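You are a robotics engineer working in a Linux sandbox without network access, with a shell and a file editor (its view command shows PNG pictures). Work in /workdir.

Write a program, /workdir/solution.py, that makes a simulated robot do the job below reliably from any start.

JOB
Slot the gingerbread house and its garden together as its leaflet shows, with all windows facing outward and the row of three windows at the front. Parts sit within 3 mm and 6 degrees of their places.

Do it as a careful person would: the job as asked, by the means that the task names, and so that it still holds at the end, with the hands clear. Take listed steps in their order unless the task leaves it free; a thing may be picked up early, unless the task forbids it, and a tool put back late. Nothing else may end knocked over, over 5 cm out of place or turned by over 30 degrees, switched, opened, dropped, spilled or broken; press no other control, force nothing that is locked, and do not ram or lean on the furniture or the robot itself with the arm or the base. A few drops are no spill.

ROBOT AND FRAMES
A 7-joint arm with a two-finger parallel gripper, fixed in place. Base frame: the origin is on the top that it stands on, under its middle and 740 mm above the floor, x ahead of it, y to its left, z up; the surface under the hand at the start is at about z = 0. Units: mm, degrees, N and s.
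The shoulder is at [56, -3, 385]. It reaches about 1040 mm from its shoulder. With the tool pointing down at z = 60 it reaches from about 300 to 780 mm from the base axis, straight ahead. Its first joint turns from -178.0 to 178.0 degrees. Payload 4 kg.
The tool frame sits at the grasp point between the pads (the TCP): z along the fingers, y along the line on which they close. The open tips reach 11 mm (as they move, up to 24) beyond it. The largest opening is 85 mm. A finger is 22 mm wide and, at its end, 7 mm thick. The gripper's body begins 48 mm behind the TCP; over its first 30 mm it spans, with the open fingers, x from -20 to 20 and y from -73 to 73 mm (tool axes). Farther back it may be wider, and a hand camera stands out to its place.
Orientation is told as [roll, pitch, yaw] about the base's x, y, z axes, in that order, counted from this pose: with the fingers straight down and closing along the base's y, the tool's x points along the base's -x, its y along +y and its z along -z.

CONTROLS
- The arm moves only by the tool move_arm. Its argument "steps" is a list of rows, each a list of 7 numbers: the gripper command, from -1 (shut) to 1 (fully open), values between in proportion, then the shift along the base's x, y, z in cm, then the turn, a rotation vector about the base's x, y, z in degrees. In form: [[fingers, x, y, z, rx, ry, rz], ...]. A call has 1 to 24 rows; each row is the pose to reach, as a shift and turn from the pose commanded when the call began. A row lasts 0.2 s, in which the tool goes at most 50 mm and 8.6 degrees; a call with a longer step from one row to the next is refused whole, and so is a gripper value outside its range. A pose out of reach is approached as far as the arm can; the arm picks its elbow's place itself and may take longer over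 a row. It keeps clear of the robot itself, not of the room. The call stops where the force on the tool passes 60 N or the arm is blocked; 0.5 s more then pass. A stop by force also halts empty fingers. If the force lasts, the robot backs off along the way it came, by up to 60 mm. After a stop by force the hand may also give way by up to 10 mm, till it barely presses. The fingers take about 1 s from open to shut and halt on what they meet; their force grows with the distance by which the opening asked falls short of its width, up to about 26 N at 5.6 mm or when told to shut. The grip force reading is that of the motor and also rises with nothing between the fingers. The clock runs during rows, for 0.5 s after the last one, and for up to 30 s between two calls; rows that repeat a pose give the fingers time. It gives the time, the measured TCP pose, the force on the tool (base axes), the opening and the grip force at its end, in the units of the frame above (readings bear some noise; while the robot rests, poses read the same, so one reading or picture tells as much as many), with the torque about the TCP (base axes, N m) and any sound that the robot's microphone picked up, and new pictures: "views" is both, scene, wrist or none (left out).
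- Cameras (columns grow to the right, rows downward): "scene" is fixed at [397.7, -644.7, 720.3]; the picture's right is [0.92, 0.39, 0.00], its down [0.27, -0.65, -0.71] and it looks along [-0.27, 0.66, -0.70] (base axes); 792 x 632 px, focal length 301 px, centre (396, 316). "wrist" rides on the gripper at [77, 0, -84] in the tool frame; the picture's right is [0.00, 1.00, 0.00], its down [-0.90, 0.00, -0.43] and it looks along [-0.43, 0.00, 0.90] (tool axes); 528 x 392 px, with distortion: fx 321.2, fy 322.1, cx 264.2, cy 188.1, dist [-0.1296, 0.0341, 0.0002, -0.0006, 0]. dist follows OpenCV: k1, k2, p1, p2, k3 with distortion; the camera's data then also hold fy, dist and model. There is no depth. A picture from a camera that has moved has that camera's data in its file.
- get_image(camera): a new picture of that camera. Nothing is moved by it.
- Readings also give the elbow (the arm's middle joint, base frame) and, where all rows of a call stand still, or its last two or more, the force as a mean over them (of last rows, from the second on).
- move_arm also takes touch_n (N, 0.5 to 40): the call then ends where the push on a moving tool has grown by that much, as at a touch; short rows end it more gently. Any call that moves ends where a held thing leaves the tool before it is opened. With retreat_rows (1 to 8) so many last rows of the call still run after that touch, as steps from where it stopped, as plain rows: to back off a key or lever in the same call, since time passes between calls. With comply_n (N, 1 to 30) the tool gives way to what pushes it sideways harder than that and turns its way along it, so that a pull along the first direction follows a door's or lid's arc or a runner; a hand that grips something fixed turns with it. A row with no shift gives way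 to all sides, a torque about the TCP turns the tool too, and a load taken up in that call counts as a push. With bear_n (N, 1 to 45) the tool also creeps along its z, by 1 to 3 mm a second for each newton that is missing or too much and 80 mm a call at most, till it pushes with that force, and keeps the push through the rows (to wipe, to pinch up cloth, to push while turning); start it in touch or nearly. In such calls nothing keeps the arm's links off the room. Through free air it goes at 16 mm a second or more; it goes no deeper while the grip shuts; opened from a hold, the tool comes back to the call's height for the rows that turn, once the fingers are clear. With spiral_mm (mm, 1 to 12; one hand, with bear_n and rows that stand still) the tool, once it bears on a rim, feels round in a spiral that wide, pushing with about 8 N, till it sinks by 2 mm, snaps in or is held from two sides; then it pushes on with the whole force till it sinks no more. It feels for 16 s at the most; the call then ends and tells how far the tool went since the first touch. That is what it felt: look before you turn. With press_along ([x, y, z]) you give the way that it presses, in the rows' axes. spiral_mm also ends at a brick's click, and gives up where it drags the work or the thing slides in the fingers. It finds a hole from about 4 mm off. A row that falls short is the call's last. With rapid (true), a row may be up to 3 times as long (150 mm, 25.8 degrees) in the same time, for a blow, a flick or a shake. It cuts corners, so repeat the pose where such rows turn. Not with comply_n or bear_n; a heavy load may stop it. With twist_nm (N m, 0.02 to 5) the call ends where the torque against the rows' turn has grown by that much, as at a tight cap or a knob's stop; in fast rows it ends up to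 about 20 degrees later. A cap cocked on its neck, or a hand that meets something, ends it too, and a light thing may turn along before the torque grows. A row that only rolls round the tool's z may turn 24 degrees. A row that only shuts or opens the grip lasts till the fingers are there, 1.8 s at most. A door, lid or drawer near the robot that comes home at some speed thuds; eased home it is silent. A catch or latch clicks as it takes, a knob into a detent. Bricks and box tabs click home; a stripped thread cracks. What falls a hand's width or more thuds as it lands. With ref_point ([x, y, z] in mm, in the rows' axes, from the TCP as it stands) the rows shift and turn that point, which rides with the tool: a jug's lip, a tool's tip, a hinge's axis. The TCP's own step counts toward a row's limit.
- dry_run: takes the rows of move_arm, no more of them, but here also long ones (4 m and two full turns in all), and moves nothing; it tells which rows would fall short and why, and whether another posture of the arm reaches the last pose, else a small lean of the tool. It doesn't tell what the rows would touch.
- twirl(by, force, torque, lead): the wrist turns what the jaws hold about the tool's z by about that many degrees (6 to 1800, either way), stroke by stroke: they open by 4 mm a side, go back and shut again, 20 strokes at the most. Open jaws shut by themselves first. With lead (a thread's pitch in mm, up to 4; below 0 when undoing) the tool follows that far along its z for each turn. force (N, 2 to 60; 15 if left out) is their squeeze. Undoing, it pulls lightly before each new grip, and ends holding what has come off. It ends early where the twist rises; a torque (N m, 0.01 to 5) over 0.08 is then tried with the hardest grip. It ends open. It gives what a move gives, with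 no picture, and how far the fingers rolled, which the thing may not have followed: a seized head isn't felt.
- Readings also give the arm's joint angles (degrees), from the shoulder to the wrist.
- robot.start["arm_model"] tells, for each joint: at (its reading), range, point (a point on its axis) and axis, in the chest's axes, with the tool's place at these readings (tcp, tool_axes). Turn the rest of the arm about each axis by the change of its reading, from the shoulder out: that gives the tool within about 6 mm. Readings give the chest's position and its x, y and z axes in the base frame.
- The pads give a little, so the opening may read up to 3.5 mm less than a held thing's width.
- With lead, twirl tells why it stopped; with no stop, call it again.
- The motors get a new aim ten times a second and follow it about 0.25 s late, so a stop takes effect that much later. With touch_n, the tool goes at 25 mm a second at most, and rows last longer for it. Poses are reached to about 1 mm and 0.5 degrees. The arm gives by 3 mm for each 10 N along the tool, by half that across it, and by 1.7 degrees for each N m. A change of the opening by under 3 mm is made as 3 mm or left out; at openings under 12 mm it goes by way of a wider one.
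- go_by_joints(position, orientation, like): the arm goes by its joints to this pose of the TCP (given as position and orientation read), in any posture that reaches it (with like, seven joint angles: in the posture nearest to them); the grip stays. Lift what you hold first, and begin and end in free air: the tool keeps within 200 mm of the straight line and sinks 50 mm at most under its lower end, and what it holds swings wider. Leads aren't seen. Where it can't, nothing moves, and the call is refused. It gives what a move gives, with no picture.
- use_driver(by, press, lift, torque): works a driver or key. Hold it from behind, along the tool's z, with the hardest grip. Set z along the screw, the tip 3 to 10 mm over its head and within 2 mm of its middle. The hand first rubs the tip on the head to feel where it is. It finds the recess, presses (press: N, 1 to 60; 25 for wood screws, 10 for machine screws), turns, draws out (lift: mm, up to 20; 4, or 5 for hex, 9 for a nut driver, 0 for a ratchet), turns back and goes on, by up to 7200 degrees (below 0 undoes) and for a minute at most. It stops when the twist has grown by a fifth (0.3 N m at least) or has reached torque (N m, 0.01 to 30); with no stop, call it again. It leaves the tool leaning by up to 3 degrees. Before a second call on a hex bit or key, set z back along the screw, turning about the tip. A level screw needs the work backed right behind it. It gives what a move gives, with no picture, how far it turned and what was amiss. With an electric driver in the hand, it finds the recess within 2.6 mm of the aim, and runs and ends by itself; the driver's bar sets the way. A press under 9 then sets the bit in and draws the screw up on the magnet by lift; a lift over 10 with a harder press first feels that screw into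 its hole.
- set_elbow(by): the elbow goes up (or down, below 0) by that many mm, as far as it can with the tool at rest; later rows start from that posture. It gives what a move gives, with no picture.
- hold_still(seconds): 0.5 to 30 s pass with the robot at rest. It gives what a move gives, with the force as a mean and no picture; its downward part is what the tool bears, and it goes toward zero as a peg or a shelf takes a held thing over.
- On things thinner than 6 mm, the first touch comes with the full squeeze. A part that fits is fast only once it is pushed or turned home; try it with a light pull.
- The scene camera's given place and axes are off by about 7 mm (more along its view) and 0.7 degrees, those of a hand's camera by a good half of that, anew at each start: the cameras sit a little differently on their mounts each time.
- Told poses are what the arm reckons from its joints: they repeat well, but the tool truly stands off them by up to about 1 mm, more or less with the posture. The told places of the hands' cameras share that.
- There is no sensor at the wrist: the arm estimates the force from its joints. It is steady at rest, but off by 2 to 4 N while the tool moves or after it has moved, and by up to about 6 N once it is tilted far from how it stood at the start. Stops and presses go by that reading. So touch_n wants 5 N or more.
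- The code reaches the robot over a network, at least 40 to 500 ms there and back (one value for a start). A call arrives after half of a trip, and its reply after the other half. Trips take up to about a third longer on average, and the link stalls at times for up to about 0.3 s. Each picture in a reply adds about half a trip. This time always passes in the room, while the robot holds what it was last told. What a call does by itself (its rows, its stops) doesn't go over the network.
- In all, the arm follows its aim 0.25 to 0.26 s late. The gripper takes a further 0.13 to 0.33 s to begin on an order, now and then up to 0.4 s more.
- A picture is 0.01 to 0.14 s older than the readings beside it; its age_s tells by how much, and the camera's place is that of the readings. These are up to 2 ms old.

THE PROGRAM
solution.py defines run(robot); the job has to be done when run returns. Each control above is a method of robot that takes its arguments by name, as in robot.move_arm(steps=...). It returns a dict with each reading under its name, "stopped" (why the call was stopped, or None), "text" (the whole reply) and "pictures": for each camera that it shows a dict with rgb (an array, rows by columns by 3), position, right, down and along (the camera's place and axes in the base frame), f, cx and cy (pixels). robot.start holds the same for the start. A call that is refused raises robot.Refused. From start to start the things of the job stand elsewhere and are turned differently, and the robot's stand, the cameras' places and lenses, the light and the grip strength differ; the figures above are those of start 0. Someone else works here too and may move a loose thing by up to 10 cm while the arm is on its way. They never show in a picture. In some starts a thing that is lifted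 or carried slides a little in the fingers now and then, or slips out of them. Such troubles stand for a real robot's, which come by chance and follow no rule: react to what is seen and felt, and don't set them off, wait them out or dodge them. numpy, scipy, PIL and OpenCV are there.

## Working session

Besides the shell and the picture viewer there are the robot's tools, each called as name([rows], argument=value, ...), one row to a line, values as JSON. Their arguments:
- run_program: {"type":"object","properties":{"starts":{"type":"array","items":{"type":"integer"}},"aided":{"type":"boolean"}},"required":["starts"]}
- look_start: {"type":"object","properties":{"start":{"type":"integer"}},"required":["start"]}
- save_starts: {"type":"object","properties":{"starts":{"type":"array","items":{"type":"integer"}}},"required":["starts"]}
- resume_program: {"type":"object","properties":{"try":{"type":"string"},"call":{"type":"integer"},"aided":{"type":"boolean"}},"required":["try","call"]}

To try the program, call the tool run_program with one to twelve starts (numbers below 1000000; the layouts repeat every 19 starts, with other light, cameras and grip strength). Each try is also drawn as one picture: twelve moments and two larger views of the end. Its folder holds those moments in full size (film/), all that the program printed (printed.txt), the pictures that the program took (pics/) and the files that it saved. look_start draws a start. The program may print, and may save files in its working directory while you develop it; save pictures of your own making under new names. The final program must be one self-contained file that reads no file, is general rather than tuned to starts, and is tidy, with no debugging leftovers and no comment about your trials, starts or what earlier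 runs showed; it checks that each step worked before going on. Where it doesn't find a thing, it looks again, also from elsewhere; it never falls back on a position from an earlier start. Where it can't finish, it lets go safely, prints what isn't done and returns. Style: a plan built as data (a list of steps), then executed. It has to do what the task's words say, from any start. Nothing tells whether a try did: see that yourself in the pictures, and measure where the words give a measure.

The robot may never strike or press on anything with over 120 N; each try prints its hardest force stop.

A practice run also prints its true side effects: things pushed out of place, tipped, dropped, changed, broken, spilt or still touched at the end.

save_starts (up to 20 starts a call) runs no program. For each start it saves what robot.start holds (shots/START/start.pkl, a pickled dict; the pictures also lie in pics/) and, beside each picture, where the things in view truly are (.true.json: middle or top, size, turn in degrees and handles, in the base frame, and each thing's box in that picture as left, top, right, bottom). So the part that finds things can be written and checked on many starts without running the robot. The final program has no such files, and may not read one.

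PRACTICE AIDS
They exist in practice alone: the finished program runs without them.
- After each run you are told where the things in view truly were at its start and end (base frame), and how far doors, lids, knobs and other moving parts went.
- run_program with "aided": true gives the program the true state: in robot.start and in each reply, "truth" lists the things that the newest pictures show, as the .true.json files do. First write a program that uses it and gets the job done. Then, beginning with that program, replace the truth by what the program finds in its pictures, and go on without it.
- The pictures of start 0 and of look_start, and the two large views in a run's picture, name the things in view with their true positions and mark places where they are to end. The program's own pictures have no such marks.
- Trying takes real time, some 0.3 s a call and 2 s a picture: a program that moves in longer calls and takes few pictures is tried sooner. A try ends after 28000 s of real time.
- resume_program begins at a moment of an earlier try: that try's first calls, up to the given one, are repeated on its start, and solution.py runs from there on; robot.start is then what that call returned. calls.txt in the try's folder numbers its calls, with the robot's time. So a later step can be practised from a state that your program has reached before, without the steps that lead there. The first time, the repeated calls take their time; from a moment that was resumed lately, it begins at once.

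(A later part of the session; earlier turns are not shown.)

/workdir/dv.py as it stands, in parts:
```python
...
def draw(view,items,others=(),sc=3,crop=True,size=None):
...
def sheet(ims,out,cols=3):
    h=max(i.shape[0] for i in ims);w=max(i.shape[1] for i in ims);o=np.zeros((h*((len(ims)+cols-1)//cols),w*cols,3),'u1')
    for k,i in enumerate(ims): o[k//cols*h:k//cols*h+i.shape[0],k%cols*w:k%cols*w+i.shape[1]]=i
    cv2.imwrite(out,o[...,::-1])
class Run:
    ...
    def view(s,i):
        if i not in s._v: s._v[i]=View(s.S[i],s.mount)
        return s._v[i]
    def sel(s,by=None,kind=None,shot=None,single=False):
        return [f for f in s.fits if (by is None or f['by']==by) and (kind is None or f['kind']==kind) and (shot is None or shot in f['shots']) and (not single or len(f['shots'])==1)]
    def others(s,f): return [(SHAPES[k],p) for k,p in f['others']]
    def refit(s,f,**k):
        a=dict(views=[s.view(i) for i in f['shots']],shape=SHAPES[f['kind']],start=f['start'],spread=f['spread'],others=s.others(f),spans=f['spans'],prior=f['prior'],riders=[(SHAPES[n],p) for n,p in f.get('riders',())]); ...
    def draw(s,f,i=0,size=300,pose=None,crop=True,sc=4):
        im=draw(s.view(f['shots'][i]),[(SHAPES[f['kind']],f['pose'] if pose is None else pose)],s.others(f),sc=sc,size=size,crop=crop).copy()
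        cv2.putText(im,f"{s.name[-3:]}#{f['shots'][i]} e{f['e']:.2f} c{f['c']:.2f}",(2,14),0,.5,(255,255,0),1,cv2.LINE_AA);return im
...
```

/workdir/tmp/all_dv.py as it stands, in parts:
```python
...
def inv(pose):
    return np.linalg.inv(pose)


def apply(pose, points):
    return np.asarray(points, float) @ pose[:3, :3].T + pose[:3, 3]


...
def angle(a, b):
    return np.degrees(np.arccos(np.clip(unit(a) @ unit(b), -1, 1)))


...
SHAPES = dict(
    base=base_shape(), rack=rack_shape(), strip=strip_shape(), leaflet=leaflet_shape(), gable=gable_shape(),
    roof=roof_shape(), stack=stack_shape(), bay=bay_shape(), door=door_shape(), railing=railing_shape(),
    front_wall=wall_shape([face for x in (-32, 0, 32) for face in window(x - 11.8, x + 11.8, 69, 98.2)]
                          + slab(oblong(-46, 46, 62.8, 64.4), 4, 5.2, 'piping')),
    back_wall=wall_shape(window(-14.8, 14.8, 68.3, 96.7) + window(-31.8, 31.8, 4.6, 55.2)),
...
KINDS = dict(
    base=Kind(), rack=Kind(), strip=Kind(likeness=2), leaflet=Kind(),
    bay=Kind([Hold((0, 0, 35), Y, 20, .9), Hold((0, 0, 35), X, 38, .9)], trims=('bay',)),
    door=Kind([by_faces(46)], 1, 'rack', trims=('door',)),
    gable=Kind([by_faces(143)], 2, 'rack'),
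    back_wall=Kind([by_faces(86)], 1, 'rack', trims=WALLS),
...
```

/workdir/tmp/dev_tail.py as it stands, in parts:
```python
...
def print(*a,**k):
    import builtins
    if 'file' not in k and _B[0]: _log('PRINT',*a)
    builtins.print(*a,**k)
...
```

View /workdir/tmp/o.png

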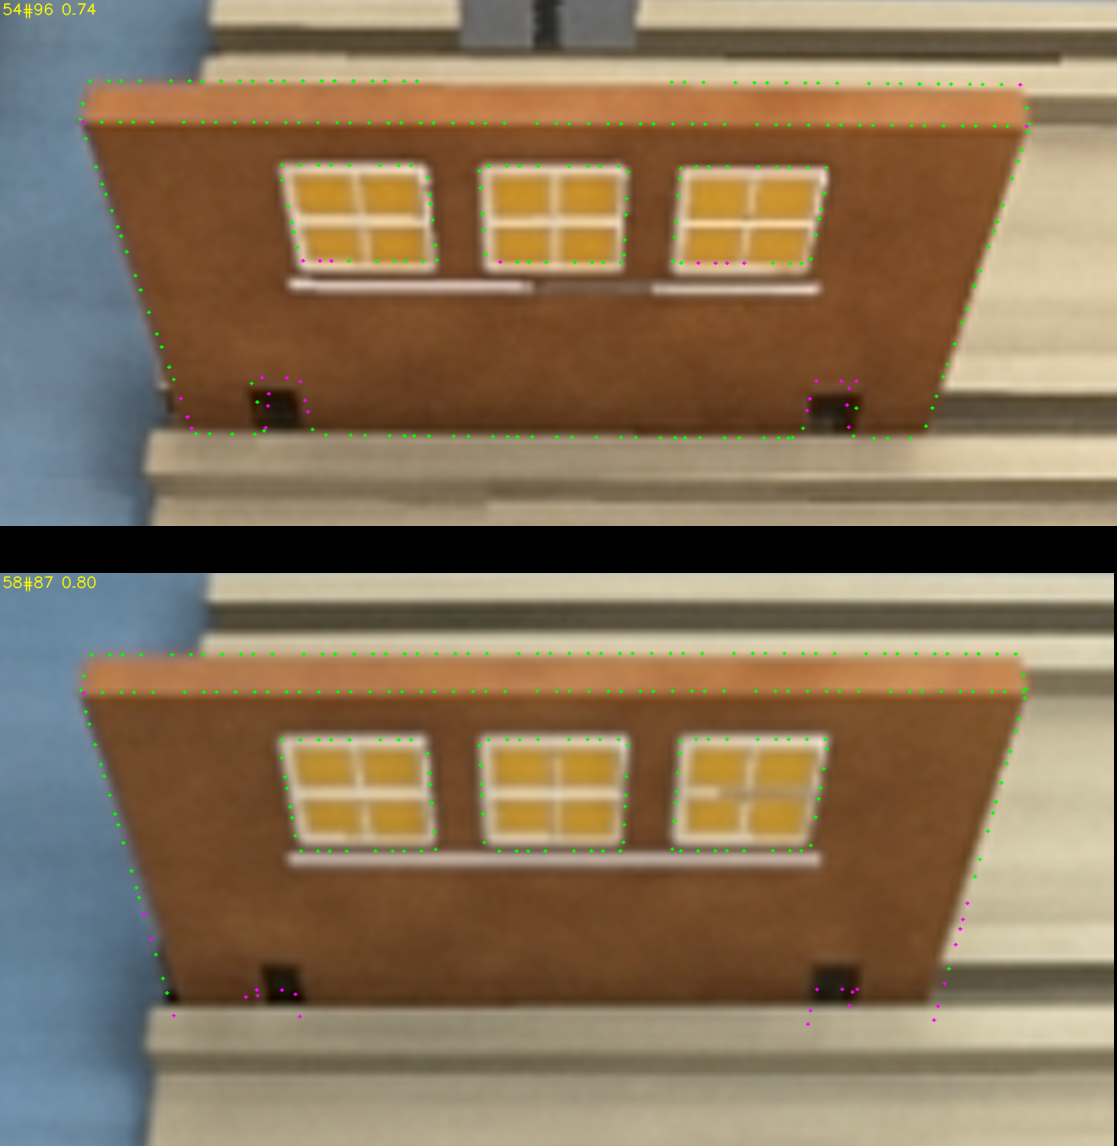

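```bash
cd /workdir; cat > tmp/v3.py <<'E'
exec(open('/workdir/dv.py').read())
import collections
D=collections.defaultdict(list)
for d in sorted(glob.glob('runs/026_*')):
    R=Run(d[5:])
    for f in R.fits:
        if f['by']=='settle' and len(f['shots'])==1 and KINDS[f['kind']].holder=='rack' and f['q']>.5 and f['prior'] is None and angle(f['start'][:3,2],Z)<1:
            sp=np.array(f['spread'],float);sp[3:5]=.05
            g=R.refit(f,spread=sp)
            S=SHAPES[f['kind']]
            later=[h for h in R.fits if h['kind']==f['kind'] and h['prior'] is not None and h['by']=='settle' and f['shots'][0]<h['shots'][0]<f['shots'][0]+5 and h['q']>.6]
            if not later: continue
            ref=apply(later[-1]['pose'],(0,0,S.high[2]*.85))
            e=lambda p:(apply(inv(p),ref)-(0,0,S.high[2]*.85))
            D[f['kind']].append(np.r_[e(f['pose']),f['q'],e(g.pose),g.quality])
for k,v in D.items():
    v=np.array(v);print(k,len(v),'old max',abs(v[:,:3]).max(0),'q',v[:,3].min().round(2),v[:,3].mean().round(2),'| new max',abs(v[:,4:7]).max(0),'q',v[:,7].min().round(2),v[:,7].mean().round(2))
print(np.array(D['front_wall']))
E
python tmp/v3.py
```

```text
door 12 old max [1.95 0.88 0.9 ] q 0.79 0.89 | new max [1.97 0.99 0.89] q 0.76 0.89
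gable 24 old max [1.09 1.24 1.78] q 0.72 0.82 | new max [1.1  1.02 1.39] q 0.72 0.82
back_wall 13 old max [160.57   0.7    0.66] q 0.57 0.78 | new max [160.53   0.77   1.22] q 0.59 0.72
front_wall 17 old max [1.27 0.86 0.79] q 0.6 0.75 | new max [1.21 0.87 1.13] q 0.52 0.65
trunk 12 old max [1.82 0.96 0.51] q 0.81 0.88 | new max [1.83 0.96 0.49] q 0.8 0.88
crown 12 old max [2.67 0.76 0.82] q 0.75 0.82 | new max [2.64 0.73 0.79] q 0.74 0.82
railing 30 old max [1.41 0.82 0.61] q 0.78 0.84 | new max [1.41 0.85 0.52] q 0.79 0.84
[[-0.01 -0.35  0.34  0.81 -0.01 -0.26  0.22  0.8 ]
 [ 0.16 -0.49 -0.    0.75  0.18 -0.47 -0.03  0.77]
 [-0.18 -0.08 -0.04  0.74 -0.21  0.22  0.29  0.57]
 [ 0.13 -0.69 -0.6   0.75  0.1  -0.55 -0.08  0.58]
 [-0.27  0.01 -0.    0.72 -0.31  0.12  0.54  0.54]
 [-0.57 -0.12 -0.24  0.69 -0.63  0.06  0.31  0.57]
 [-0.29  0.05 -0.65  0.74 -0.34  0.19  0.    0.57]
 [ 0.21  0.72  0.7   0.6   0.16  0.87  0.88  0.61]
 [ 0.79  0.71  0.05  0.74  0.3   0.63 -0.42  0.56]
 [ 0.95 -0.18 -0.06  0.72  0.95 -0.26  0.62  0.52]
 [ 0.42  0.86  0.55  0.8   0.4   0.4  -0.23  0.66]
 [ 0.57  0.05  0.01  0.79  0.51 -0.14 -0.62  0.72]
 [ 0.25 -0.6  -0.06  0.69  0.24 -0.58  0.    0.66]
 [ 0.49  0.16  0.79  0.81  0.52 -0.24  0.33  0.66]
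 [ 0.4   0.19  0.19  0.77  0.33 -0.19 -0.19  0.7 ]
 [ 1.27 -0.2   0.59  0.85  1.21 -0.56 -1.13  0.81]
 [ 0.93 -0.06  0.05  0.83  0.92  0.03 -0.09  0.81]]
```

```bash
cd /workdir; grep -n -A28 'choose pillar' runs/026_start55/dev.txt | cut -c1-200 | head -70; cat tmp/mv.py; python tmp/mv.py 026_start55 026_start61 026_start58 | cut -c1-220
```

```text
430:[571|241|1118] choose pillar box [562.77 682.53  85.25] 0.1s
431-[575|242|1128]   track pilla0.95/50 [ 0.37 -0.16 -0.04  0.02 -0.3   6.9 ]
432-[580|243|1148]   track pilla0.95/105 [ 0.2   0.34  0.32  0.03  0.37 -1.98]
433-[581|244|1150]   track pilla0.88/147 [-0.12  0.09  0.27 -0.17 -0.15 -1.78]
434-[582|245|1152]   track pilla0.80/148 [ 0.03 -0.04  0.06 -0.11 -0.16 -0.81]
435-[583|245|1154]   squeeze 1.3 5.0 23.6 tilt 30 23.4
436-[584|246|1155]   held pilla0.73/131 [ 0.2   0.3   0.46  0.1  -0.23  0.17] F 5.1 h 14.4 Wz -1.3
437-[585|246|1156]   STOP go_by_joints the held thing left the tool; the commanded pose is now the measured one [0.0, 0.2, -0.8] 22.1 0.1
438-[591|246|1167] PRINT pillar box: it has slipped out of the fingers
439-[595|247|1173] search pillar_box 0.28[528,398,150] 0.27[522,408,-63] 0.21[516,417,19] 0.2s
440-[608|251|1194] search pillar_box 0.28[509,411,11] 0.24[518,398,145] 0.13[529,396,-32] 0.4s
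441-[618|254|1215] search pillar_box 0.15[508,413,11] 0.15[510,405,138] 0.09[528,386,-96] 0.5s
442-[620|254|1222]   refused go_by_joints it found no way there; nothing moved
443-[679|272|1328] search pillar_box 0.16[510,411,-24] 0.13[526,389,-107] 0.15[518,399,-110] 1.2s
444-[688|273|1346]   refused go_by_joints it found no way there; nothing moved
445-[715|282|1387]   refused go_by_joints it found no way there; nothing moved
446-[746|291|1452] search pillar_box 0.18[514,-449,-99] 0.15[527,387,-96] 0.14[510,410,-78] 1.6s
447-[746|291|1452]  ! choose a pillar box is nowhere to be seen [('pillar_box', 0.03), ('pillar_box', 0.04), ('pillar_box', 0.07), ('pillar_box', 0.09), ('pillar_box', 0.0)]
448-[746|291|1452] PRINT Not done: pillar box, lamp post (a pillar box is nowhere to be seen)
449-[747|291|1455] PRINT placed 16 calls 747 pics 292 sim 1455.2 real 1800 cpu 116
# true displacements of things between pictures: free (not near the tool) and in the tool's frame
exec(open('/workdir/dv.py').read())
for name in sys.argv[1:]:
    S=load(name);print('==',name);known=[]
    for i,s in enumerate(S):
        T=tool_pose(s);used=set()
        for t in s.get('truth',[]):
            c=np.array(t['centre']);loc=apply(inv(T),c);held=s['grasp_force']>.5 and 3<s['width']<45 and norm(loc[:2])<45 and loc[2]<110
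            cand=[k for k in known if k['name']==t['name'] and id(k) not in used]
            def d(k): return min(norm(k['c']-c),norm(k['loc']-loc) if k['held'] else 1e9)
            k=min(cand,key=d) if cand else None
            two=any(w in t['name'] for w in('gable','roof','stack','pot','railing'))
            if k is None or (two and len([q for q in known if q['name']==t['name']])<2 and d(k)>30):
                k=dict(name=t['name'],c=c,loc=loc,held=held,i=i,tilt=t.get('tilt'));known.append(k)
            elif held and k['held'] and i==k['i']+1:
                if norm(loc-k['loc'])>1.9 and norm(c-k['c'])>1.9: print(i,t['name'],'SLIDE',loc-k['loc'],'z',c[2],'tilt',k['tilt'],t.get('tilt'),'F',s['grasp_force'])
            elif not held and not k['held'] and norm(c-k['c'])>3.5: print(i,f"(last {k['i']})",t['name'],'MOVED',k['c'],c-k['c'],'tilt',k['tilt'],t.get('tilt'))
            used.add(id(k));k.update(c=c,loc=loc,held=held,i=i,tilt=t.get('tilt'))
== 026_start55
== 026_start61
71 (last 70) gingerbread gable MOVED [ 327. -141.  102.] [-3. -3.  0.] tilt 0 3
72 gingerbread back wall SLIDE [ -2.42   0.73 -12.69] z 106.0 tilt 0 0 F 2.8
80 (last 79) gingerbread gable MOVED [ 323. -144.  102.] [3. 3. 0.] tilt 3 0
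203 biscuit railing SLIDE [ 0.09 -0.58 -2.49] z 40.0 tilt 8 12 F 3.2
204 biscuit railing SLIDE [ 1.07  0.82 -6.52] z 38.0 tilt 12 18 F 2.9
== 026_start58
26 gingerbread bay window SLIDE [ 1.16 -2.06 -0.68] z 84.0 tilt 0 0 F 2.6
142 (last 141) chimney stack MOVED [709. -71.  15.] [28. 55.  0.] tilt 0 0
225 biscuit railing SLIDE [-2.72  0.01  0.33] z 90.0 tilt 1 2 F 5.6
```

```bash
cd /workdir; grep -n -E "held thing left|SLID|slipped|has slid" runs/02[3-6]_*/dev.txt | cut -c1-230; echo; cat tmp/a2.py; python tmp/a2.py 026_start55 583 588 | cut -c1-300
```

```text
runs/023_start19/dev.txt:176:[245|97|517]   held front0.51/104 [ 0.05 -1.3   0.07 -0.63 -0.02  0.23] F 3.7 h 43.0 Wz -1.0 SLID 0.83 [ 0.21 -0.4  -0.65 -0.2  -1.51  0.06]
runs/023_start19/dev.txt:212:[275|115|588]   held roof0.03/480 [ 0.12  0.49 -0.39  0.58 -0.11 -0.44] F 2.4 h 1.8 Wz 0.8 SLID 0.56 [-0.07  1.13  0.86 14.94  0.1   0.33]
runs/023_start19/dev.txt:463:[1257|423|2652]   STOP move_arm stopped in row 5: the held thing left the tool; the commanded pose is now the measured one [-3.3, 1.1, 1.4] 22.0 0.1
runs/023_start19/dev.txt:464:[1259|424|2654]   held pilla0.11/115 [ 0.08  0.37  0.16  0.39 -0.25  0.02] F 0.1 h -2.1 Wz 1.2 SLID 0.53 [  3.69   0.28 -16.15  -0.57   4.47  -0.09]
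runs/023_start19/dev.txt:465:[1262|425|2661]  ! see_held it has slipped out of the fingers [('pillar_box', 0.02), ('pillar_box', 0.01), ('pillar_box', 0.03), ('pillar_box', 0.03), ('pillar_box', 0.02)]
runs/023_start19/dev.txt:466:[1262|425|2661] PRINT pillar box: it has slipped out of the fingers
runs/023_start21/dev.txt:195:[266|110|618]   held roof0.04/481 [ 0.58  0.39 -0.25  0.44 -0.44  0.36] F 2.0 h 2.8 Wz 3.3 SLID 0.51 [-0.42  1.78  2.26 17.92 -0.3   1.05]
runs/023_start21/dev.txt:198:[267|111|622] PRINT back roof: it has slid in the fingers
runs/023_start21/dev.txt:473:[580|261|1336]   held pilla0.08/123 [-0.09  1.16  0.64  1.33 -0.84  0.08] F 4.7 h 36.5 Wz 0.9 SLID 0.94 [-8.75  3.18 -8.24 -1.71 -3.1   0.04]
runs/023_start21/dev.txt:474:[580|261|1336] PRINT pillar box: it has slid in the fingers
runs/023_start29/dev.txt:274:[358|149|886]   held stack0.10/155 [-0.09 -0.22  0.1  -0.48  0.07 -0.06] F 1.8 h 42.0 Wz 0.3 SLID 0.93 [-0.03 -0.32 -2.36 -0.39 -0.86  0.22]
runs/023_start37/dev.txt:189:[259|101|618]   held roof0.46/547 [ 0.23 -2.11 -1.58 -2.02  0.2  -0.3 ] F 0.8 h 13.5 Wz -0.1 SLID 0.68 [ 0.26 -2.24 -1.61 -2.61  0.27 -0.2 ]
runs/023_start37/dev.txt:199:[264|106|633]   held roof0.08/546 [ 0.   -0.51  0.16 -0.31  0.27 -1.09] F 0.3 h 8.3 Wz -0.4 SLID 0.68 [ 0.04 -1.25  0.37  5.16 -0.    0.04]
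runs/023_start37/dev.txt:201:[265|107|636]   held roof0.01/520 [ 0.22  0.3  -0.12 -0.09 -0.64 -0.28] F 0.9 h 4.5 Wz -0.8 SLID 0.7 [ 0.08  1.33  0.5  17.86 -0.08  0.02]
runs/023_start37/dev.txt:204:[266|108|639] PRINT back roof: it has slid in the fingers
runs/023_start37/dev.txt:207:[273|110|660]  ! see_held it has slipped out of the fingers [('roof', 0.03), ('roof', 0.02), ('roof', 0.03), ('roof', 0.02), ('roof', 0.02)]
runs/023_start37/dev.txt:208:[273|110|660]  ! put_back it has slipped out of the fingers [('roof', 0.03), ('roof', 0.02), ('roof', 0.03), ('roof', 0.02), ('roof', 0.02)]
runs/023_start37/dev.txt:209:[273|110|660] SKIP back roof it has slipped out of the fingers
runs/023_start37/dev.txt:210:[273|110|660] PRINT SKIP back roof it has slipped out of the fingers
runs/026_start52/dev.txt:429:[583|235|1323]   held lamp0.02/100 [-1.75 -1.51  0.25 -1.25  1.19 -0.18] F 3.7 h 16.7 Wz 1.0 SLID 0.87 [-6.38 -3.07  2.66 -2.69  3.01 -0.01]
runs/026_start54/dev.txt:315:[426|174|884]   held pot0.67/43 [-0.05  0.05  0.12  0.14 -0.03 -0.  ] F 1.7 h 5.9 Wz 0.3 SLID 0.89 [ 0.56 -0.57  0.99  0.44 -0.48  0.04]
runs/026_start55/dev.txt:367:[511|206|1004]   held raili0.62/46 [ 0.1   0.53 -0.01 -0.66 -0.05 -0.2 ] F 5.3 h 29.9 Wz 0.9 SLID 0.82 [ 9.87  1.15 15.1  -0.2   1.36 -1.53]
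runs/026_start55/dev.txt:368:[511|206|1004] PRINT right railing: it has slid in the fingers
runs/026_start55/dev.txt:371:[517|209|1017]   held raili0.42/58 [ 0.18 -0.68 -0.14 -0.86  0.08 -0.07] F 5.2 h 12.2 Wz -0.6 SLID 0.64 [  9.68  -0.95   1.46  -1.01 -18.07   0.72]
runs/026_start55/dev.txt:382:[524|216|1034]   held raili0.48/55 [-0.45 -0.9   1.21 -1.29  0.04 -0.25] F 4.8 h 14.2 Wz 7.3 SLID 0.76 [-11.     0.24  -1.01   0.88  -3.23   0.37]
runs/026_start55/dev.txt:384:[525|217|1036]   held raili0.34/41 [ 0.21 -0.82 -0.53 -0.46 -0.14  0.2 ] F 6.0 h 9.8 Wz 0.8 SLID 0.85 [-5.58  0.18  3.53  0.84  1.56 -0.38]
runs/026_start55/dev.txt:412:[559|233|1095]   held raili0.66/50 [ 0.24  0.46 -0.16 -0.71  0.05 -0.07] F 3.5 h 15.0 Wz 0.6 SLID 0.87 [ 1.19  0.77  0.92  0.65  0.04 -1.19]
runs/026_start55/dev.txt:437:[585|246|1156]   STOP go_by_joints the held thing left the tool; the commanded pose is now the measured one [0.0, 0.2, -0.8] 22.1 0.1
runs/026_start55/dev.txt:438:[591|246|1167] PRINT pillar box: it has slipped out of the fingers
runs/026_start58/dev.txt:190:[263|108|598]   held front0.54/143 [-0.19  0.38  1.09  0.14  0.1   0.02] F 4.8 h 17.6 Wz 0.1 SLID 0.87 [ 1.16 -0.23 -0.93 -0.36 -0.27 -0.  ]
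runs/026_start59/dev.txt:440:[572|236|1273]   held lamp0.14/89 [-1.68 -0.62  0.46 -0.35  0.48  0.01] F 3.5 h 5.1 Wz 4.7 SLID 0.73 [-1.4  -1.84  5.01 -1.14  1.11  0.18]
runs/026_start61/dev.txt:115:[187|65|401]   held back_0.56/149 [ 0.29 -0.38 -0.13 -0.19 -0.1   0.11] F 2.4 h 134.1 Wz -0.9 SLID 0.85 [ 8.57 -0.61 -5.24 -0.57 -2.91 -0.46]
runs/026_start61/dev.txt:355:[487|194|1007]   held raili0.55/83 [-0.4   0.56  0.11  0.71  0.34 -0.51] F 2.9 h 30.6 Wz 0.4 SLID 0.77 [-7.04  0.28  5.27  0.01  7.9   0.06]
runs/026_start61/dev.txt:367:[493|200|1022]   held raili0.40/39 [-0.4  -1.03 -0.34 -0.97 -0.06  0.48] F 2.9 h 13.8 Wz -0.9 SLID 0.73 [ 2.17 -0.97 -0.34 -1.16  1.21  0.42]
runs/026_start61/dev.txt:376:[498|205|1034]   held raili0.46/38 [-0.33  0.29 -0.25 -0.51 -0.06  0.35] F 2.5 h 9.2 Wz -1.1 SLID 0.74 [ 3.56 -0.07 -4.84 -1.2  -1.98 -0.58]
runs/026_start61/dev.txt:393:[507|214|1055]   held raili0.40/34 [ 0.01  0.13  0.04  0.04 -0.02 -0.06] F 2.9 h -0.2 Wz 1.0 SLID 0.63 [-0.99  0.44  0.16  1.18  7.53 -0.63]
runs/026_start61/dev.txt:396:[508|215|1058] PRINT left railing: it has slid in the fingers
runs/026_start61/dev.txt:398:[514|218|1070]   held raili0.54/35 [ 0.06  0.27 -0.03  0.36  0.07  0.3 ] F 2.5 h -1.9 Wz -0.4 SLID 0.74 [ 1.14  0.49 -0.86 -0.31 -0.16  0.77]
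runs/026_start62/dev.txt:165:[230|89|483]   held front0.64/146 [-1.09  0.54  0.7   0.21  0.26 -0.1 ] F 3.2 h 19.6 Wz 0.0 SLID 0.84 [-1.75  0.14  1.67 -0.08  0.42 -0.12]
runs/026_start62/dev.txt:341:[458|180|908]   held crown0.67/46 [-0.3   0.19  0.31  0.15  0.2  -0.59] F 3.0 h -4.3 Wz -0.6 SLID 0.91 [-2.25  0.1   1.15  0.31  0.32 -0.87]

import pickle,sys,numpy as np
np.set_printoptions(precision=2,suppress=True,linewidth=200)
L=pickle.load(open(f'/workdir/runs/{sys.argv[1]}/log.pkl','rb'))
for i in range(int(sys.argv[2]),int(sys.argv[3])):
    n,k,o=L[i];st=k.get('steps')
    print(i+1,n[:4],len(st) if st else '',np.array(st[-1]) if st else np.round(k.get('like')),'->',o['position'],o['orientation'],'w',o['width'],o['grasp_force'],o['wrist_force'],(o['stopped'] or '')[:200] if len(sys.argv)>4 else bool(o['stopped']))
584 move 5 [-0.48  0.01  0.    2.5   0.   -0.   -0.  ] -> [552.3, 678.8, 82.2] [0.1, -29.8, 20.8] w 23.6 5.1 [0.7, 1.4, -1.3] False
585 move 2 [-0.48  0.   -0.    6.   -0.   -0.    0.  ] -> [552.8, 678.3, 142.7] [0.2, -29.8, 20.8] w 23.6 5.4 [1.6, 0.6, -1.3] False
586 go_b  [49. 70.  0. 42.  7. 97. 14.] -> [479.7, 439.2, 119.2] [0.1, -30.2, -85.1] w 22.1 0.1 [0.0, 0.2, -0.8] True
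587 move 1 [-0.48  0.    0.    0.   -0.   -0.    0.  ] -> [479.1, 440.1, 119.1] [0.1, -30.2, -85.1] w 22.1 0.0 [0.1, 0.0, -0.4] False
588 move 1 [-0.48  0.    0.    0.   -0.   -0.    0.  ] -> [479.1, 440.1, 119.1] [0.1, -30.2, -85.1] w 22.1 0.1 [0.2, 0.1, -0.3] False
```

```bash
cd /workdir; sed -n '/choose back wall/,/PLACED back wall/p' runs/026_start61/dev.txt | cut -c1-200; sed -n '/choose left railing/,/PLACED left railing/p' runs/026_start61/dev.txt | cut -c1-200
```

```text
[168|59|360] choose back wall [ 193.64 -287.3    30.76] 0.0s
[172|60|367]   track back_0.83/230 [ 0.1   0.99  0.43  0.54 -0.09  0.08]
[172|60|367]   trim 2.07
[172|60|367]   trim 1.01
[175|61|374]   track back_0.88/204 [-0.49 -1.7   0.09 -0.67  0.16  0.22]
[176|62|377]   track back_0.85/203 [ 0.48  0.44  0.37 -0.18 -0.04 -0.19]
[177|63|378]   track back_0.91/150 [-0.34 -0.55  0.51 -0.56  0.09  0.08]
[182|63|388]   squeeze 0.8 3.5 8.0 tilt 10 8
[183|64|390]   held back_0.91/120 [-0.27 -0.32 -0.09 -0.08  0.17  0.06] F 2.9 h 6.9 Wz -1.9
[187|65|401]   held back_0.56/149 [ 0.29 -0.38 -0.13 -0.19 -0.1   0.11] F 2.4 h 134.1 Wz -0.9 SLID 0.85 [ 8.57 -0.61 -5.24 -0.57 -2.91 -0.46]
[187|65|401]   seat base0.76/810 gable0.84/188 gable0.74/265 off [  9.26  -8.45 132.69  -0.49  -3.03  -0.39] hosts [-0.24 -0.16 -0.81  0.18]
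[188|66|404]   held back_0.75/137 [ 0.09 -0.1   0.05 -0.08 -0.05  0.04] F 2.7 h 66.2 Wz -3.7
[188|66|404]   seat base0.74/700 gable0.86/117 gable0.69/302 off [-0.69 -4.56 66.5  -0.23  0.07  0.19] hosts [-0.26 -0.09 -0.59  0.15]
[189|67|406]   held back_0.78/144 [-0.24  0.23 -0.14  0.19  0.11 -0.14] F 3.0 h 52.1 Wz -1.6
[189|67|406]   seat base0.72/720 gable0.86/132 gable0.67/335 off [ 0.56  0.14 52.23  0.51  0.1  -0.18] hosts [-0.61 -0.11 -0.29  0.2 ]
[190|68|408]   held back_0.69/146 [-0.1   0.01 -0.08  0.03  0.04 -0.08] F 3.1 h 53.2 Wz -1.5 best 0.83 [-8.07 -0.62  5.78 -0.29  2.79  0.28]
[190|68|408]   seat base0.74/752 gable0.83/134 gable0.69/359 off [-0.41  0.23 53.27  0.35  0.05 -0.21] hosts [-0.59 -0.07 -0.22  0.25]
[191|69|411]   held back_0.69/148 [-0.13  0.18 -0.13  0.13  0.07 -0.09] F 2.5 h 43.8 Wz -0.3 best 0.76 [-8.19 -0.59  6.01 -0.27  3.31  0.35]
[192|70|413]   held back_0.78/156 [-0.33 -0.08 -0.08 -0.07  0.14 -0.05] F 3.4 h 26.6 Wz -1.8
[193|71|415]   held back_0.62/170 [ 0.15 -0.2  -0.07 -0.17 -0.09  0.13] F 3.2 h 19.6 Wz 1.3 best 0.68 [ 4.79 -0.14  0.09 -0.08 -6.68 -0.32]
[193|72|415]   STOP move_arm stopped in row 5: the force on the tool changed by as much as was asked; the commanded pos [-0.6, -2.1, -2.4] 8.0 2.8
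[194|72|418]   held back_0.60/214 [ 0.21  0.01 -0.06 -0.36 -0.1   0.24] F 2.8 h 9.7 Wz -2.4 best 0.72 [13.1   0.62  4.52  0.06 -6.57 -0.07]
[194|72|418]   ENTER False
[195|73|421]   held back_0.58/173 [-0.03 -0.17  0.01 -0.28  0.1   0.06] F 2.9 h 53.7 Wz -1.1 best 0.72 [-0.93  0.06  5.91 -0.35  1.61  0.31]
[195|73|421]   seat base0.64/771 gable0.64/120 gable0.69/359 off [-0.82 -0.69 53.11  0.09  0.14 -0.46] hosts [-0.33 -0.14 -0.01  0.14]
[196|74|424]   held back_0.56/170 [ 0.06 -0.04  0.03 -0.24 -0.04  0.09] F 3.3 h 51.7 Wz -0.4 best 0.73 [-0.82 -0.07  5.71 -0.48  0.85  0.24]
[196|74|424]   seat base0.70/762 gable0.75/125 gable0.65/360 off [ 0.12  0.15 52.55  0.14 -0.03 -0.12] hosts [ 0.19  0.07 -0.56  0.36]
[197|75|427]   held back_0.67/200 [ 0.21 -0.11  0.02 -0.36 -0.12  0.05] F 3.0 h 53.5 Wz -1.2 best 0.72 [-0.48 -0.2   4.56 -0.61  0.28  0.1 ]
[197|75|427]   seat base0.73/764 gable0.55/121 gable0.70/354 off [-0.07  0.27 53.16 -0.01 -0.13 -0.04] hosts [ 0.44  0.03 -0.37  0.23]
[198|76|430]   held back_0.61/206 [ 0.33 -0.1  -0.03 -0.38 -0.07  0.1 ] F 2.9 h 43.2 Wz -0.9 best 0.69 [-0.37 -0.3   3.41 -0.77  0.96  0.11]
[199|77|433]   held back_0.41/170 [ 0.36 -0.2  -0.04 -0.31 -0.12  0.03] F 2.6 h 26.1 Wz 0.3 best 0.6 [-0.28 -0.14  4.75 -0.64  0.24  0.24]
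[200|78|435]   held back_0.57/208 [ 0.57  0.07  0.04 -0.39 -0.19  0.27] F 3.0 h 18.4 Wz 0.2 best 0.63 [-0.16 -0.27  5.05 -0.72 -0.36  0.13]
[201|79|438]   held back_0.54/179 [ 1.2  -0.26  0.08 -0.68 -0.21  0.52] F 3.3 h -0.3 Wz -0.5 best 0.64 [ 5.51  0.25  4.95 -0.23 -2.73  0.2 ]
[201|79|438]   ENTER True
[206|80|448]   seat base0.61/545 gable0.49/84 gable0.66/104 off  hosts [ 0.24 -0.08 -0.16 -0.07]
[206|80|448]   sits 1 views [-0.86 -0.67  0.44 -0.21 -0.12 -0.14]
[206|80|448] PLACED back wall back_0.93/267 [-0.62 -0.75  0.28 -0.21 -0.12 -0.21]
[468|188|968] choose left railing [ 123.33 -521.53 -149.38] 0.9s
[471|189|976]   track raili0.82/78 [-0.48  1.41  0.    1.68  0.02  0.61]
[474|190|985]   track raili0.82/115 [-0.29  0.71 -0.24 -1.58 -0.17 -0.45]
[475|191|987]   track raili0.74/145 [ 0.5  -0.08 -0.63 -1.64  0.12  0.14]
[481|191|997]   squeeze 0.8 2.9 8.0 tilt 2 8
[482|192|999]   held raili0.72/81 [0.05 0.21 0.05 0.23 0.07 0.03] F 2.2 h 16.2 Wz 0.2
[486|193|1006]   held raili0.76/81 [ 0.12  0.25  0.12  0.37 -0.16 -0.17] F 3.0 h 60.2 Wz -0.8
[486|193|1006]   seat base0.85/256 off [  0.24 -11.71  60.54  -0.    -0.07  -0.14]
[487|194|1007]   held raili0.55/83 [-0.4   0.56  0.11  0.71  0.34 -0.51] F 2.9 h 30.6 Wz 0.4 SLID 0.77 [-7.04  0.28  5.27  0.01  7.9   0.06]
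[487|194|1007]   seat base0.91/241 off [-8.25 -2.03 30.34 -0.16  7.78  0.04]
[488|195|1010]   held raili0.60/50 [-0.21 -0.41 -0.17  0.55  0.05  0.34] F 2.6 h 14.4 Wz 0.4 best 0.71 [ 6.16  0.17 -3.24  0.57 -5.32  0.56]
[488|195|1010]   seat base0.82/188 off [-0.33 -0.67 14.57  0.73  0.24  0.35]
[489|196|1012]   held raili0.65/38 [-0.04 -0.85 -0.04 -0.52  0.03  0.18] F 2.8 h 14.1 Wz 1.2 best 0.79 [ 0.92 -0.5  -0.38 -0.53  2.24  0.78]
[489|196|1012]   seat base0.81/185 off [-0.2  -0.53 14.19 -1.19  0.4   0.24]
[490|197|1015]   held raili0.65/39 [-0.29 -0.98 -0.11 -0.7   0.07  0.37] F 2.3 h 14.6 Wz 0.5 best 0.66 [ 2.13 -1.17 -0.96 -1.03 -4.53  0.19]
[490|197|1015]   seat base0.79/190 off [-0.3  -0.29 14.87 -0.3   0.22  0.41]
[491|198|1017]   held raili0.66/39 [-0.22 -1.09 -0.09 -0.81 -0.01  0.26] F 2.9 h 14.2 Wz 1.0 best 0.73 [ 2.4  -1.03 -2.03 -1.08  2.02  0.17]
[491|198|1017]   seat base0.80/189 off [ 0.08 -0.38 14.21 -0.38  0.09  0.3 ]
[492|199|1020]   held raili0.46/40 [-0.83 -1.22 -0.64 -1.1  -0.07  0.58] F 3.0 h 15.3 Wz 1.7 best 0.61 [-1.53 -1.35  2.4  -1.19 -3.28  0.67]
[492|199|1020]   seat base0.81/201 off [ 0.43 -0.11 14.74 -0.79  0.07  0.75]
[493|200|1022]   held raili0.40/39 [-0.4  -1.03 -0.34 -0.97 -0.06  0.48] F 2.9 h 13.8 Wz -0.9 SLID 0.73 [ 2.17 -0.97 -0.34 -1.16  1.21  0.42]
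[493|200|1022]   seat base0.84/200 off [ 3.34 -0.22 13.76 -0.37  1.33  0.59]
[494|201|1025]   held raili0.69/36 [-0.03 -0.13 -0.11 -0.54 -0.01  0.21] F 3.1 h 14.5 Wz 1.1 best 0.68 [-2.52 -0.21  1.75 -0.38 -1.31  0.45]
[494|201|1025]   seat base0.79/204 off [ 1.43 -0.05 14.43 -0.96  0.78  0.89]
[495|202|1027]   held raili0.67/38 [ 0.11 -0.53 -0.07 -0.84  0.08 -0.27] F 2.6 h 14.3 Wz -0.3 best 0.75 [-0.8  -0.44  0.16 -0.77  2.06 -0.15]
[495|202|1027]   seat base0.80/195 off [ 0.64 -0.36 14.56 -1.06  0.27  0.43]
[496|203|1029]   held raili0.56/36 [ 0.38 -0.19  0.23 -0.73  0.07 -0.35] F 3.2 h 8.5 Wz 2.3 best 0.67 [ 1.06 -0.19  2.41 -0.45 -3.63 -0.22]
[497|204|1031]   held raili0.28/29 [-0.45  0.69 -0.56  0.09  0.13 -0.46] F 2.9 h -0.6 Wz 1.9 best 0.42 [-5.05  0.66  2.08  0.25 12.58 -0.07]
[497|204|1031]   ENTER False
[498|205|1034]   held raili0.46/38 [-0.33  0.29 -0.25 -0.51 -0.06  0.35] F 2.5 h 9.2 Wz -1.1 SLID 0.74 [ 3.56 -0.07 -4.84 -1.2  -1.98 -0.58]
[498|205|1034]   seat base0.81/193 off [ 3.77 -0.4   8.79 -1.06 -2.06  0.08]
[499|206|1037]   held raili0.64/43 [-0.18 -1.21 -0.1  -1.31  0.06 -1.22] F 2.4 h 14.0 Wz -0.5 best 0.71 [-8.83 -1.44  5.62 -1.2   9.67 -0.47]
[499|206|1037]   seat base0.79/208 off [ 0.46 -0.26 14.34 -1.51  0.28 -1.16]
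[500|207|1039]   held raili0.56/38 [ 0.14  0.84  0.11  0.69 -0.13  0.23] F 2.9 h 14.1 Wz -0.4 best 0.69 [-6.42 -1.88  2.17 -2.28 11.34 -1.62]
[500|207|1039]   seat base0.83/208 off [ 0.05  2.55 14.12  2.16  0.25  1.31]
[501|208|1042]   held raili0.76/41 [ 0.15 -0.02  0.   -0.48  0.01  0.19] F 2.6 h 14.1 Wz -0.1
[501|208|1042]   seat base0.79/203 off [-0.08 -0.51 14.05 -0.86  0.42  0.4 ]
[502|209|1044]   held raili0.58/43 [-0.01 -0.82 -0.06 -1.08  0.09 -0.76] F 2.6 h 14.2 Wz 0.5 best 0.67 [-5.3  -1.17 15.39 -0.12 -2.92  0.07]
[502|209|1044]   seat base0.78/201 off [-0.07 -0.51 14.33 -1.11  0.45 -0.52]
[503|210|1046]   held raili0.58/44 [-0.03  0.03  0.01  0.15  0.04 -0.69] F 3.0 h 14.9 Wz 1.1 best 0.71 [-14.64  -2.05  20.35  -0.83   9.05   0.72]
[503|210|1046]   seat base0.79/206 off [-0.34  1.39 14.99  0.96  0.2  -0.46]
[504|211|1049]   held raili0.59/40 [ 0.18  0.42  0.18  0.22 -0.05 -0.23] F 2.6 h 14.2 Wz -0.1 best 0.69 [ 0.06  0.65 -0.66  0.44  6.98 -0.4 ]
[504|211|1049]   seat base0.79/206 off [-0.29  1.91 14.18  0.68  0.18 -0.04]
[505|212|1051]   held raili0.63/46 [ 0.07 -1.3  -0.03 -1.65  0.1  -1.47] F 2.6 h 14.4 Wz 0.2 best 0.74 [-8.87 -1.43  5.77 -1.67 10.74 -0.43]
[505|212|1051]   seat base0.79/205 off [ 0.31 -0.58 14.2  -1.25  0.36 -1.21]
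[506|213|1053]   held raili0.49/38 [ 0.24  0.4   0.16  0.34 -0.06 -0.45] F 2.6 h 7.4 Wz 0.9 best 0.68 [-5.47 -1.26 12.93 -0.59  0.71 -0.12]
[507|214|1055]   held raili0.40/34 [ 0.01  0.13  0.04  0.04 -0.02 -0.06] F 2.9 h -0.2 Wz 1.0 SLID 0.63 [-0.99  0.44  0.16  1.18  7.53 -0.63]
[507|214|1055]   ENTER False
[508|215|1058]   held raili0.59/41 [ 0.02 -0.47 -0.   -0.46 -0.07 -1.85] F 3.0 h 14.4 Wz -0.1 best 0.67 [-8.44 -1.28  4.36 -1.29  3.25  0.86]
[508|215|1058] PRINT left railing: it has slid in the fingers
[513|217|1068]   held raili0.47/38 [0.09 0.22 0.01 0.45 0.05 0.53] F 2.5 h 6.6 Wz 0.1 best 0.65 [-2.05  0.25  0.95 -0.39  3.07  0.7 ]
[514|218|1070]   held raili0.54/35 [ 0.06  0.27 -0.03  0.36  0.07  0.3 ] F 2.5 h -1.9 Wz -0.4 SLID 0.74 [ 1.14  0.49 -0.86 -0.31 -0.16  0.77]
[515|219|1071]   held raili0.27/33 [-0.05 -0.45 -0.08 -0.01  0.04 -0.77] F 2.8 h -9.1 Wz 0.2 best 0.46 [-2.04 -0.05 10.29  0.64 -3.05  0.37]
[515|219|1071]   ENTER False
[516|220|1074]   held raili0.62/36 [-0.03 -0.2  -0.15 -0.29  0.14  0.03] F 2.9 h 6.6 Wz 0.6 best 0.76 [-6.51 -0.47 13.1   0.71 -8.84  0.69]
[517|221|1076]   held raili0.59/36 [-0.04  0.08 -0.11  0.01  0.08  0.36] F 2.8 h -1.2 Wz 0.7 best 0.75 [-2.61  0.14  1.17  0.18  2.94  0.74]
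[518|222|1077]   held raili0.32/35 [-0.08  0.07 -0.07  0.4   0.05 -0.04] F 2.5 h -8.2 Wz 0.7 best 0.49 [-1.67 -0.04 10.01  0.65 -2.99  0.3 ]
[518|222|1077]   ENTER True
[520|222|1081]   PUT BACK
[520|222|1081] choose left railing [ 124.11 -521.9    30.51] 0.9s
[523|223|1089]   track raili0.34/77 raili0.10/84 raili0.40/76 [-1.25 -0.93  0.05  0.28  0.39  0.24]
[526|224|1093] search railing 0.89[128,-520,31] 0.82[127,-520,-149] 0.42[114,-530,37] 0.1s
[529|225|1097]   track raili0.80/77 [-0.17 -0.32  0.04 -0.79  0.02  0.24]
[532|226|1105]   track raili0.74/89 [-0.12  0.13 -0.09 -0.68 -0.24  0.14]
[533|227|1107]   track raili0.66/105 [ 0.34  0.28 -0.46 -0.54  0.01 -0.1 ]
[536|227|1114]   squeeze 0.7 3.6 8.0 tilt 1 8
[537|228|1116]   held raili0.63/82 [ 0.2   0.19  0.1   0.37  0.24 -0.27] F 3.7 h 16.3 Wz -1.0 best 0.69 [ 1.73  0.12  0.96  0.43 -4.56 -0.43]
[541|229|1122]   held raili0.81/79 [0.34 0.39 0.21 0.4  0.02 0.04] F 3.1 h 59.7 Wz 0.7
[541|229|1122]   seat base0.82/270 off [  0.62 -11.43  60.22   0.29  -0.22  -0.04]
[542|230|1124]   held raili0.73/79 [ 0.38  0.4   0.1   0.44  0.03 -0.11] F 3.5 h 26.3 Wz 0.8
[542|230|1124]   seat base0.88/249 off [-0.35 -1.52 26.06  0.47  0.17 -0.4 ]
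[543|231|1126]   held raili0.72/79 [ 0.33  0.21  0.17  0.17  0.07 -0.14] F 3.3 h 14.2 Wz 0.6
[543|231|1126]   seat base0.84/229 off [ 0.24 -0.75 13.74 -0.37 -0.17  0.19]
[544|232|1128]   held raili0.69/70 [ 0.27  0.17  0.14  0.26  0.11 -0.17] F 3.4 h 14.5 Wz -0.5 best 0.73 [ 0.56  0.13 -0.33  0.3   0.19 -0.24]
[544|232|1128]   seat base0.90/247 off [-0.72  0.17 14.6  -0.19 -0.22  0.16]
[545|233|1130]   held raili0.71/71 [ 0.33 -0.08  0.05 -0.06  0.05 -0.18] F 3.2 h 14.1 Wz -0.6
[545|233|1130]   seat base0.89/235 off [-0.07 -0.08 14.13 -0.54 -0.24  0.13]
[546|234|1131]   held raili0.75/82 [ 0.26  0.12  0.17  0.11 -0.03 -0.25] F 3.0 h 7.3 Wz -1.0
[547|235|1133]   held raili0.68/66 [ 0.29  0.17  0.21 -0.94  0.02 -0.24] F 3.3 h 0.2 Wz -0.9 best 0.69 [ 0.26  0.12  0.25 -1.03  0.05 -0.3 ]
[547|235|1133]   ENTER True
[552|236|1145]   seat base0.73/471 off 
[552|236|1145]   sits 1 views [-0.1  -0.23  0.02  0.23  0.69  0.75]
[552|236|1145] PLACED left railing raili0.84/82 [-0.1  -0.23  0.02  0.23  0.69  0.75]
```

```bash
cd /workdir; for r in runs/026_* runs/023_start{19,21,29,31,32,36}; do echo "== $r $(grep -A8 'choose pillar' $r/dev.txt | grep squeeze | head -1| cut -c1-80)"; grep 'held pilla' $r/dev.txt | sed -E 's/.*pilla([0-9.]+)\/[0-9]+ (\[[^]]*\]) F ([0-9.]+) h ([-0-9.]+).*/\1 \2 F\3 h\4/' | sed -n '1p;2p;$p' | tr '\n' ';' | tr -s ' '; echo; done | cut -c1-230
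```

```text
== runs/026_start52 [553|222|1239]   squeeze 1.3 4.3 24.1 tilt 11 23.4
0.88 [ 0.01 -0.09 0.31 -0.02 -0.1 0.34] F4.5 h13.4;0.89 [ 0.28 -0.28 0.38 -0.3 -0.5 0.03] F4.4 h44.8;0.81 [ 0.23 -0.21 0.5 -0.11 -0.4 0.22] F4.5 h0.5;
== runs/026_start53 [544|217|1023]   squeeze 1.3 4.2 23.9 tilt 0 23.4
0.75 [ 0.15 -0.19 0.28 -0.06 0.19 0.04] F4.1 h15.3;0.93 [ 0.28 -0.31 -0.03 -0.15 -0.11 0.03] F3.7 h45.1;0.87 [ 0.72 -0.35 -0.04 -0.22 -0.73 0.11] F3.2 h1.1;
== runs/026_start54 [561|230|1136]   squeeze 1.3 4.8 24.0 tilt 20 23.4
0.79 [-0.06 -0.35 0.6 -0.42 -0.17 -0.09] F5.5 h15.2;0.87 [ 0. -0.34 0.35 -0.46 -0.48 0.11] F5.3 h45.0;0.88 [ 0.3 -0.38 0.58 -0.48 -0.76 -0.04] F5.7 h0.7;
== runs/026_start55 [583|245|1154]   squeeze 1.3 5.0 23.6 tilt 30 23.4
0.73 [ 0.2 0.3 0.46 0.1 -0.23 0.17] F5.1 h14.4;0.73 [ 0.2 0.3 0.46 0.1 -0.23 0.17] F5.1 h14.4;
== runs/026_start56 [538|218|1258]   squeeze 1.3 3.8 23.6 tilt 0 23.4
0.88 [ 0.33 -0.13 0.18 0.15 -0.31 0.04] F4.3 h15.1;0.99 [ 0.34 -0.16 0.08 0.11 -0.43 0.13] F3.4 h44.2;0.97 [ 0.54 -0.35 0.03 -0.18 -0.77 0.08] F3.8 h1.3;
== runs/026_start57 [570|219|1079]   squeeze 1.3 3.1 24.0 tilt 10 23.4
0.79 [ 0.09 -0.37 0.09 -0.21 -0.16 0.25] F3.6 h14.5;0.78 [ 0.06 -0.59 0.24 -0.51 0.07 0.07] F4.0 h44.8;0.82 [ 0.18 -0.42 0.11 -0.22 -0.21 0.22] F3.1 h0.1;
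== runs/026_start58 [558|234|1239]   squeeze 1.3 5.6 23.9 tilt 0 23.4
0.84 [ 0.12 -0.18 0.25 -0.11 -0.37 0.19] F5.1 h14.7;0.85 [ 0.17 -0.27 0.21 -0.17 -0.52 0.11] F5.5 h44.9;0.93 [ 0.55 -0.32 0.14 -0.31 -0.97 0.18] F5.9 h0.7;
== runs/026_start59 [536|215|1198]   squeeze 1.3 3.4 23.9 tilt 0 23.4
0.86 [ 0.19 0.3 0.13 0.15 -0.05 -0.02] F3.2 h14.9;0.93 [ 0.33 0.15 0.13 -0.08 -0.18 0.01] F3.9 h44.4;0.89 [ 0.67 0.04 -0.02 -0.29 -0.76 0.16] F3.6 h0.3;
== runs/026_start60 [563|227|1119]   squeeze 1.3 4.1 23.5 tilt 21 23.4
0.84 [ 0.01 -0.23 0.51 -0.01 -0.03 0.11] F4.1 h15.4;0.79 [ 0.22 -0.26 0.22 -0.09 -0.72 -0.25] F4.6 h45.2;0.77 [ 0.25 -0.28 0.25 -0.08 -0.74 -0.21] F4.3 h0.2;
== runs/026_start61 [593|252|1235]   squeeze 1.3 3.8 24.0 tilt 0 23.4
0.83 [ 0.1 -0.32 0.22 -0.28 -0.01 0.07] F3.9 h14.6;0.92 [ 0.09 -0.46 0.08 -0.45 -0.09 0.02] F3.4 h44.6;0.90 [ 0.45 -0.4 0.15 -0.36 -0.51 0.27] F4.0 h0.3;
== runs/026_start62 [541|218|1080]   squeeze 1.3 3.7 24.0 tilt 0 23.4
0.87 [-0.13 -0.09 0.93 0.03 -0.2 0.21] F3.8 h14.9;0.96 [-0.16 -0.18 0.7 -0.18 -0.3 0. ] F3.4 h44.9;0.99 [ 0.17 -0.11 0.74 -0.13 -0.76 0.29] F3.3 h0.6;
== runs/026_start64 [635|247|1149]   squeeze 1.3 3.5 24.1 tilt 0 23.4
0.92 [ 0.07 -0.78 0.18 -0.41 -0.11 0.16] F3.5 h14.9;0.97 [ 0.08 -0.87 0.13 -0.54 -0.17 0.12] F3.0 h44.3;0.96 [ 0.29 -0.7 0.06 -0.36 -0.55 0.12] F3.3 h0.8;
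== runs/023_start19 [1257|422|2652]   squeeze 1.3 4.3 24.0 tilt 1 23.4
0.11 [ 0.08 0.37 0.16 0.39 -0.25 0.02] F0.1 h-2.1;0.92 [ 0.35 0. 0.29 -0.2 -0.34 0.04] F3.8 h14.3;0.89 [ 0.67 0.08 0.44 -0.02 -0.74 0.09] F3.8 h0.6;
== runs/023_start21 [575|259|1327]   squeeze 1.3 4.3 23.5 tilt 0 23.4
0.87 [ 0.15 -0.4 0.07 -0.33 -0.21 0.2 ] F4.0 h15.6;0.08 [-0.09 1.16 0.64 1.33 -0.84 0.08] F4.7 h36.5;0.97 [ 0.62 0.19 0.01 0.39 -0.89 0.25] F4.8 h0.9;
== runs/023_start29 [548|232|1343]   squeeze 1.3 4.6 23.7 tilt 0 23.4
0.84 [ 0.31 -0.34 0.19 -0.09 -0.36 0.47] F4.9 h15.3;0.85 [ 0.3 -0.51 0.15 -0.32 -0.4 0.27] F4.3 h44.8;0.89 [ 0.49 -0.41 0.1 -0.33 -0.73 0.08] F4.4 h0.0;
== runs/023_start31 [521|207|1161]   squeeze 1.3 4.6 23.6 tilt -20 23.4
0.93 [-0.1 -0.33 0.22 -0.07 -0.03 -0.05] F4.6 h14.5;0.86 [-1.21 -0.44 -0.39 -0.21 0.62 -0.02] F4.8 h44.3;0.93 [-1.54 -0.28 -0.4 0.05 0.97 -0.1 ] F4.7 h2.2;
== runs/023_start32 [534|229|1063]   squeeze 1.3 3.5 23.9 tilt 0 23.4
0.89 [ 0.25 -0.2 0.07 0.06 -0.39 0.09] F4.0 h14.8;0.94 [ 0.28 -0.33 0.01 -0.14 -0.43 -0.06] F3.7 h44.6;0.93 [ 0.48 -0.17 0.08 0.09 -0.73 0.16] F4.0 h0.8;
== runs/023_start36 [534|235|1122]   squeeze 1.3 4.2 24.0 tilt 30 23.4
0.71 [-0.05 0.24 0.8 0.26 -0.02 0.14] F3.6 h15.8;0.73 [-0.04 0.05 0.59 -0.09 -0.25 0.27] F4.0 h45.6;0.58 [ 0.3 0.06 0.89 -0.05 -0.46 -0.08] F4.0 h1.3;
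```

```bash
cd /workdir; cat > tmp/v4.py <<'E'
exec(open('/workdir/dv.py').read())
ims=[]
for run,sh,kind in (('026_start61',64,'back_wall'),('026_start61',65,'back_wall'),('026_start61',193,'railing'),('026_start61',194,'railing'),('026_start55',205,'railing'),('026_start55',206,'railing')):
    R=Run(run);F=[f for f in R.sel('see_held',kind,sh)]
    for f in (F[0],max(F,key=lambda f:f['q'])):
        im=draw(R.view(sh),[(SHAPES[kind],f['pose'])],R.others(f),sc=4,crop=False)
        y0=(150 if kind=='railing' else 130)*4
        im=im[y0:y0+(130 if kind=='railing' else 260)*4,(264-35)*4:(264+35)*4].copy()
        if kind!='railing': im=cv2.resize(im,None,fx=.75,fy=.75,interpolation=cv2.INTER_AREA)
        cv2.putText(im,f"{sh} {f['q']:.2f}",(2,14),0,.5,(255,255,0),1,cv2.LINE_AA);ims.append(im)
sheet(ims[:4],'tmp/o1.png',4);sheet(ims[4:],'tmp/o.png',4)
E
python tmp/v4.py
```

```text
(no output)
```

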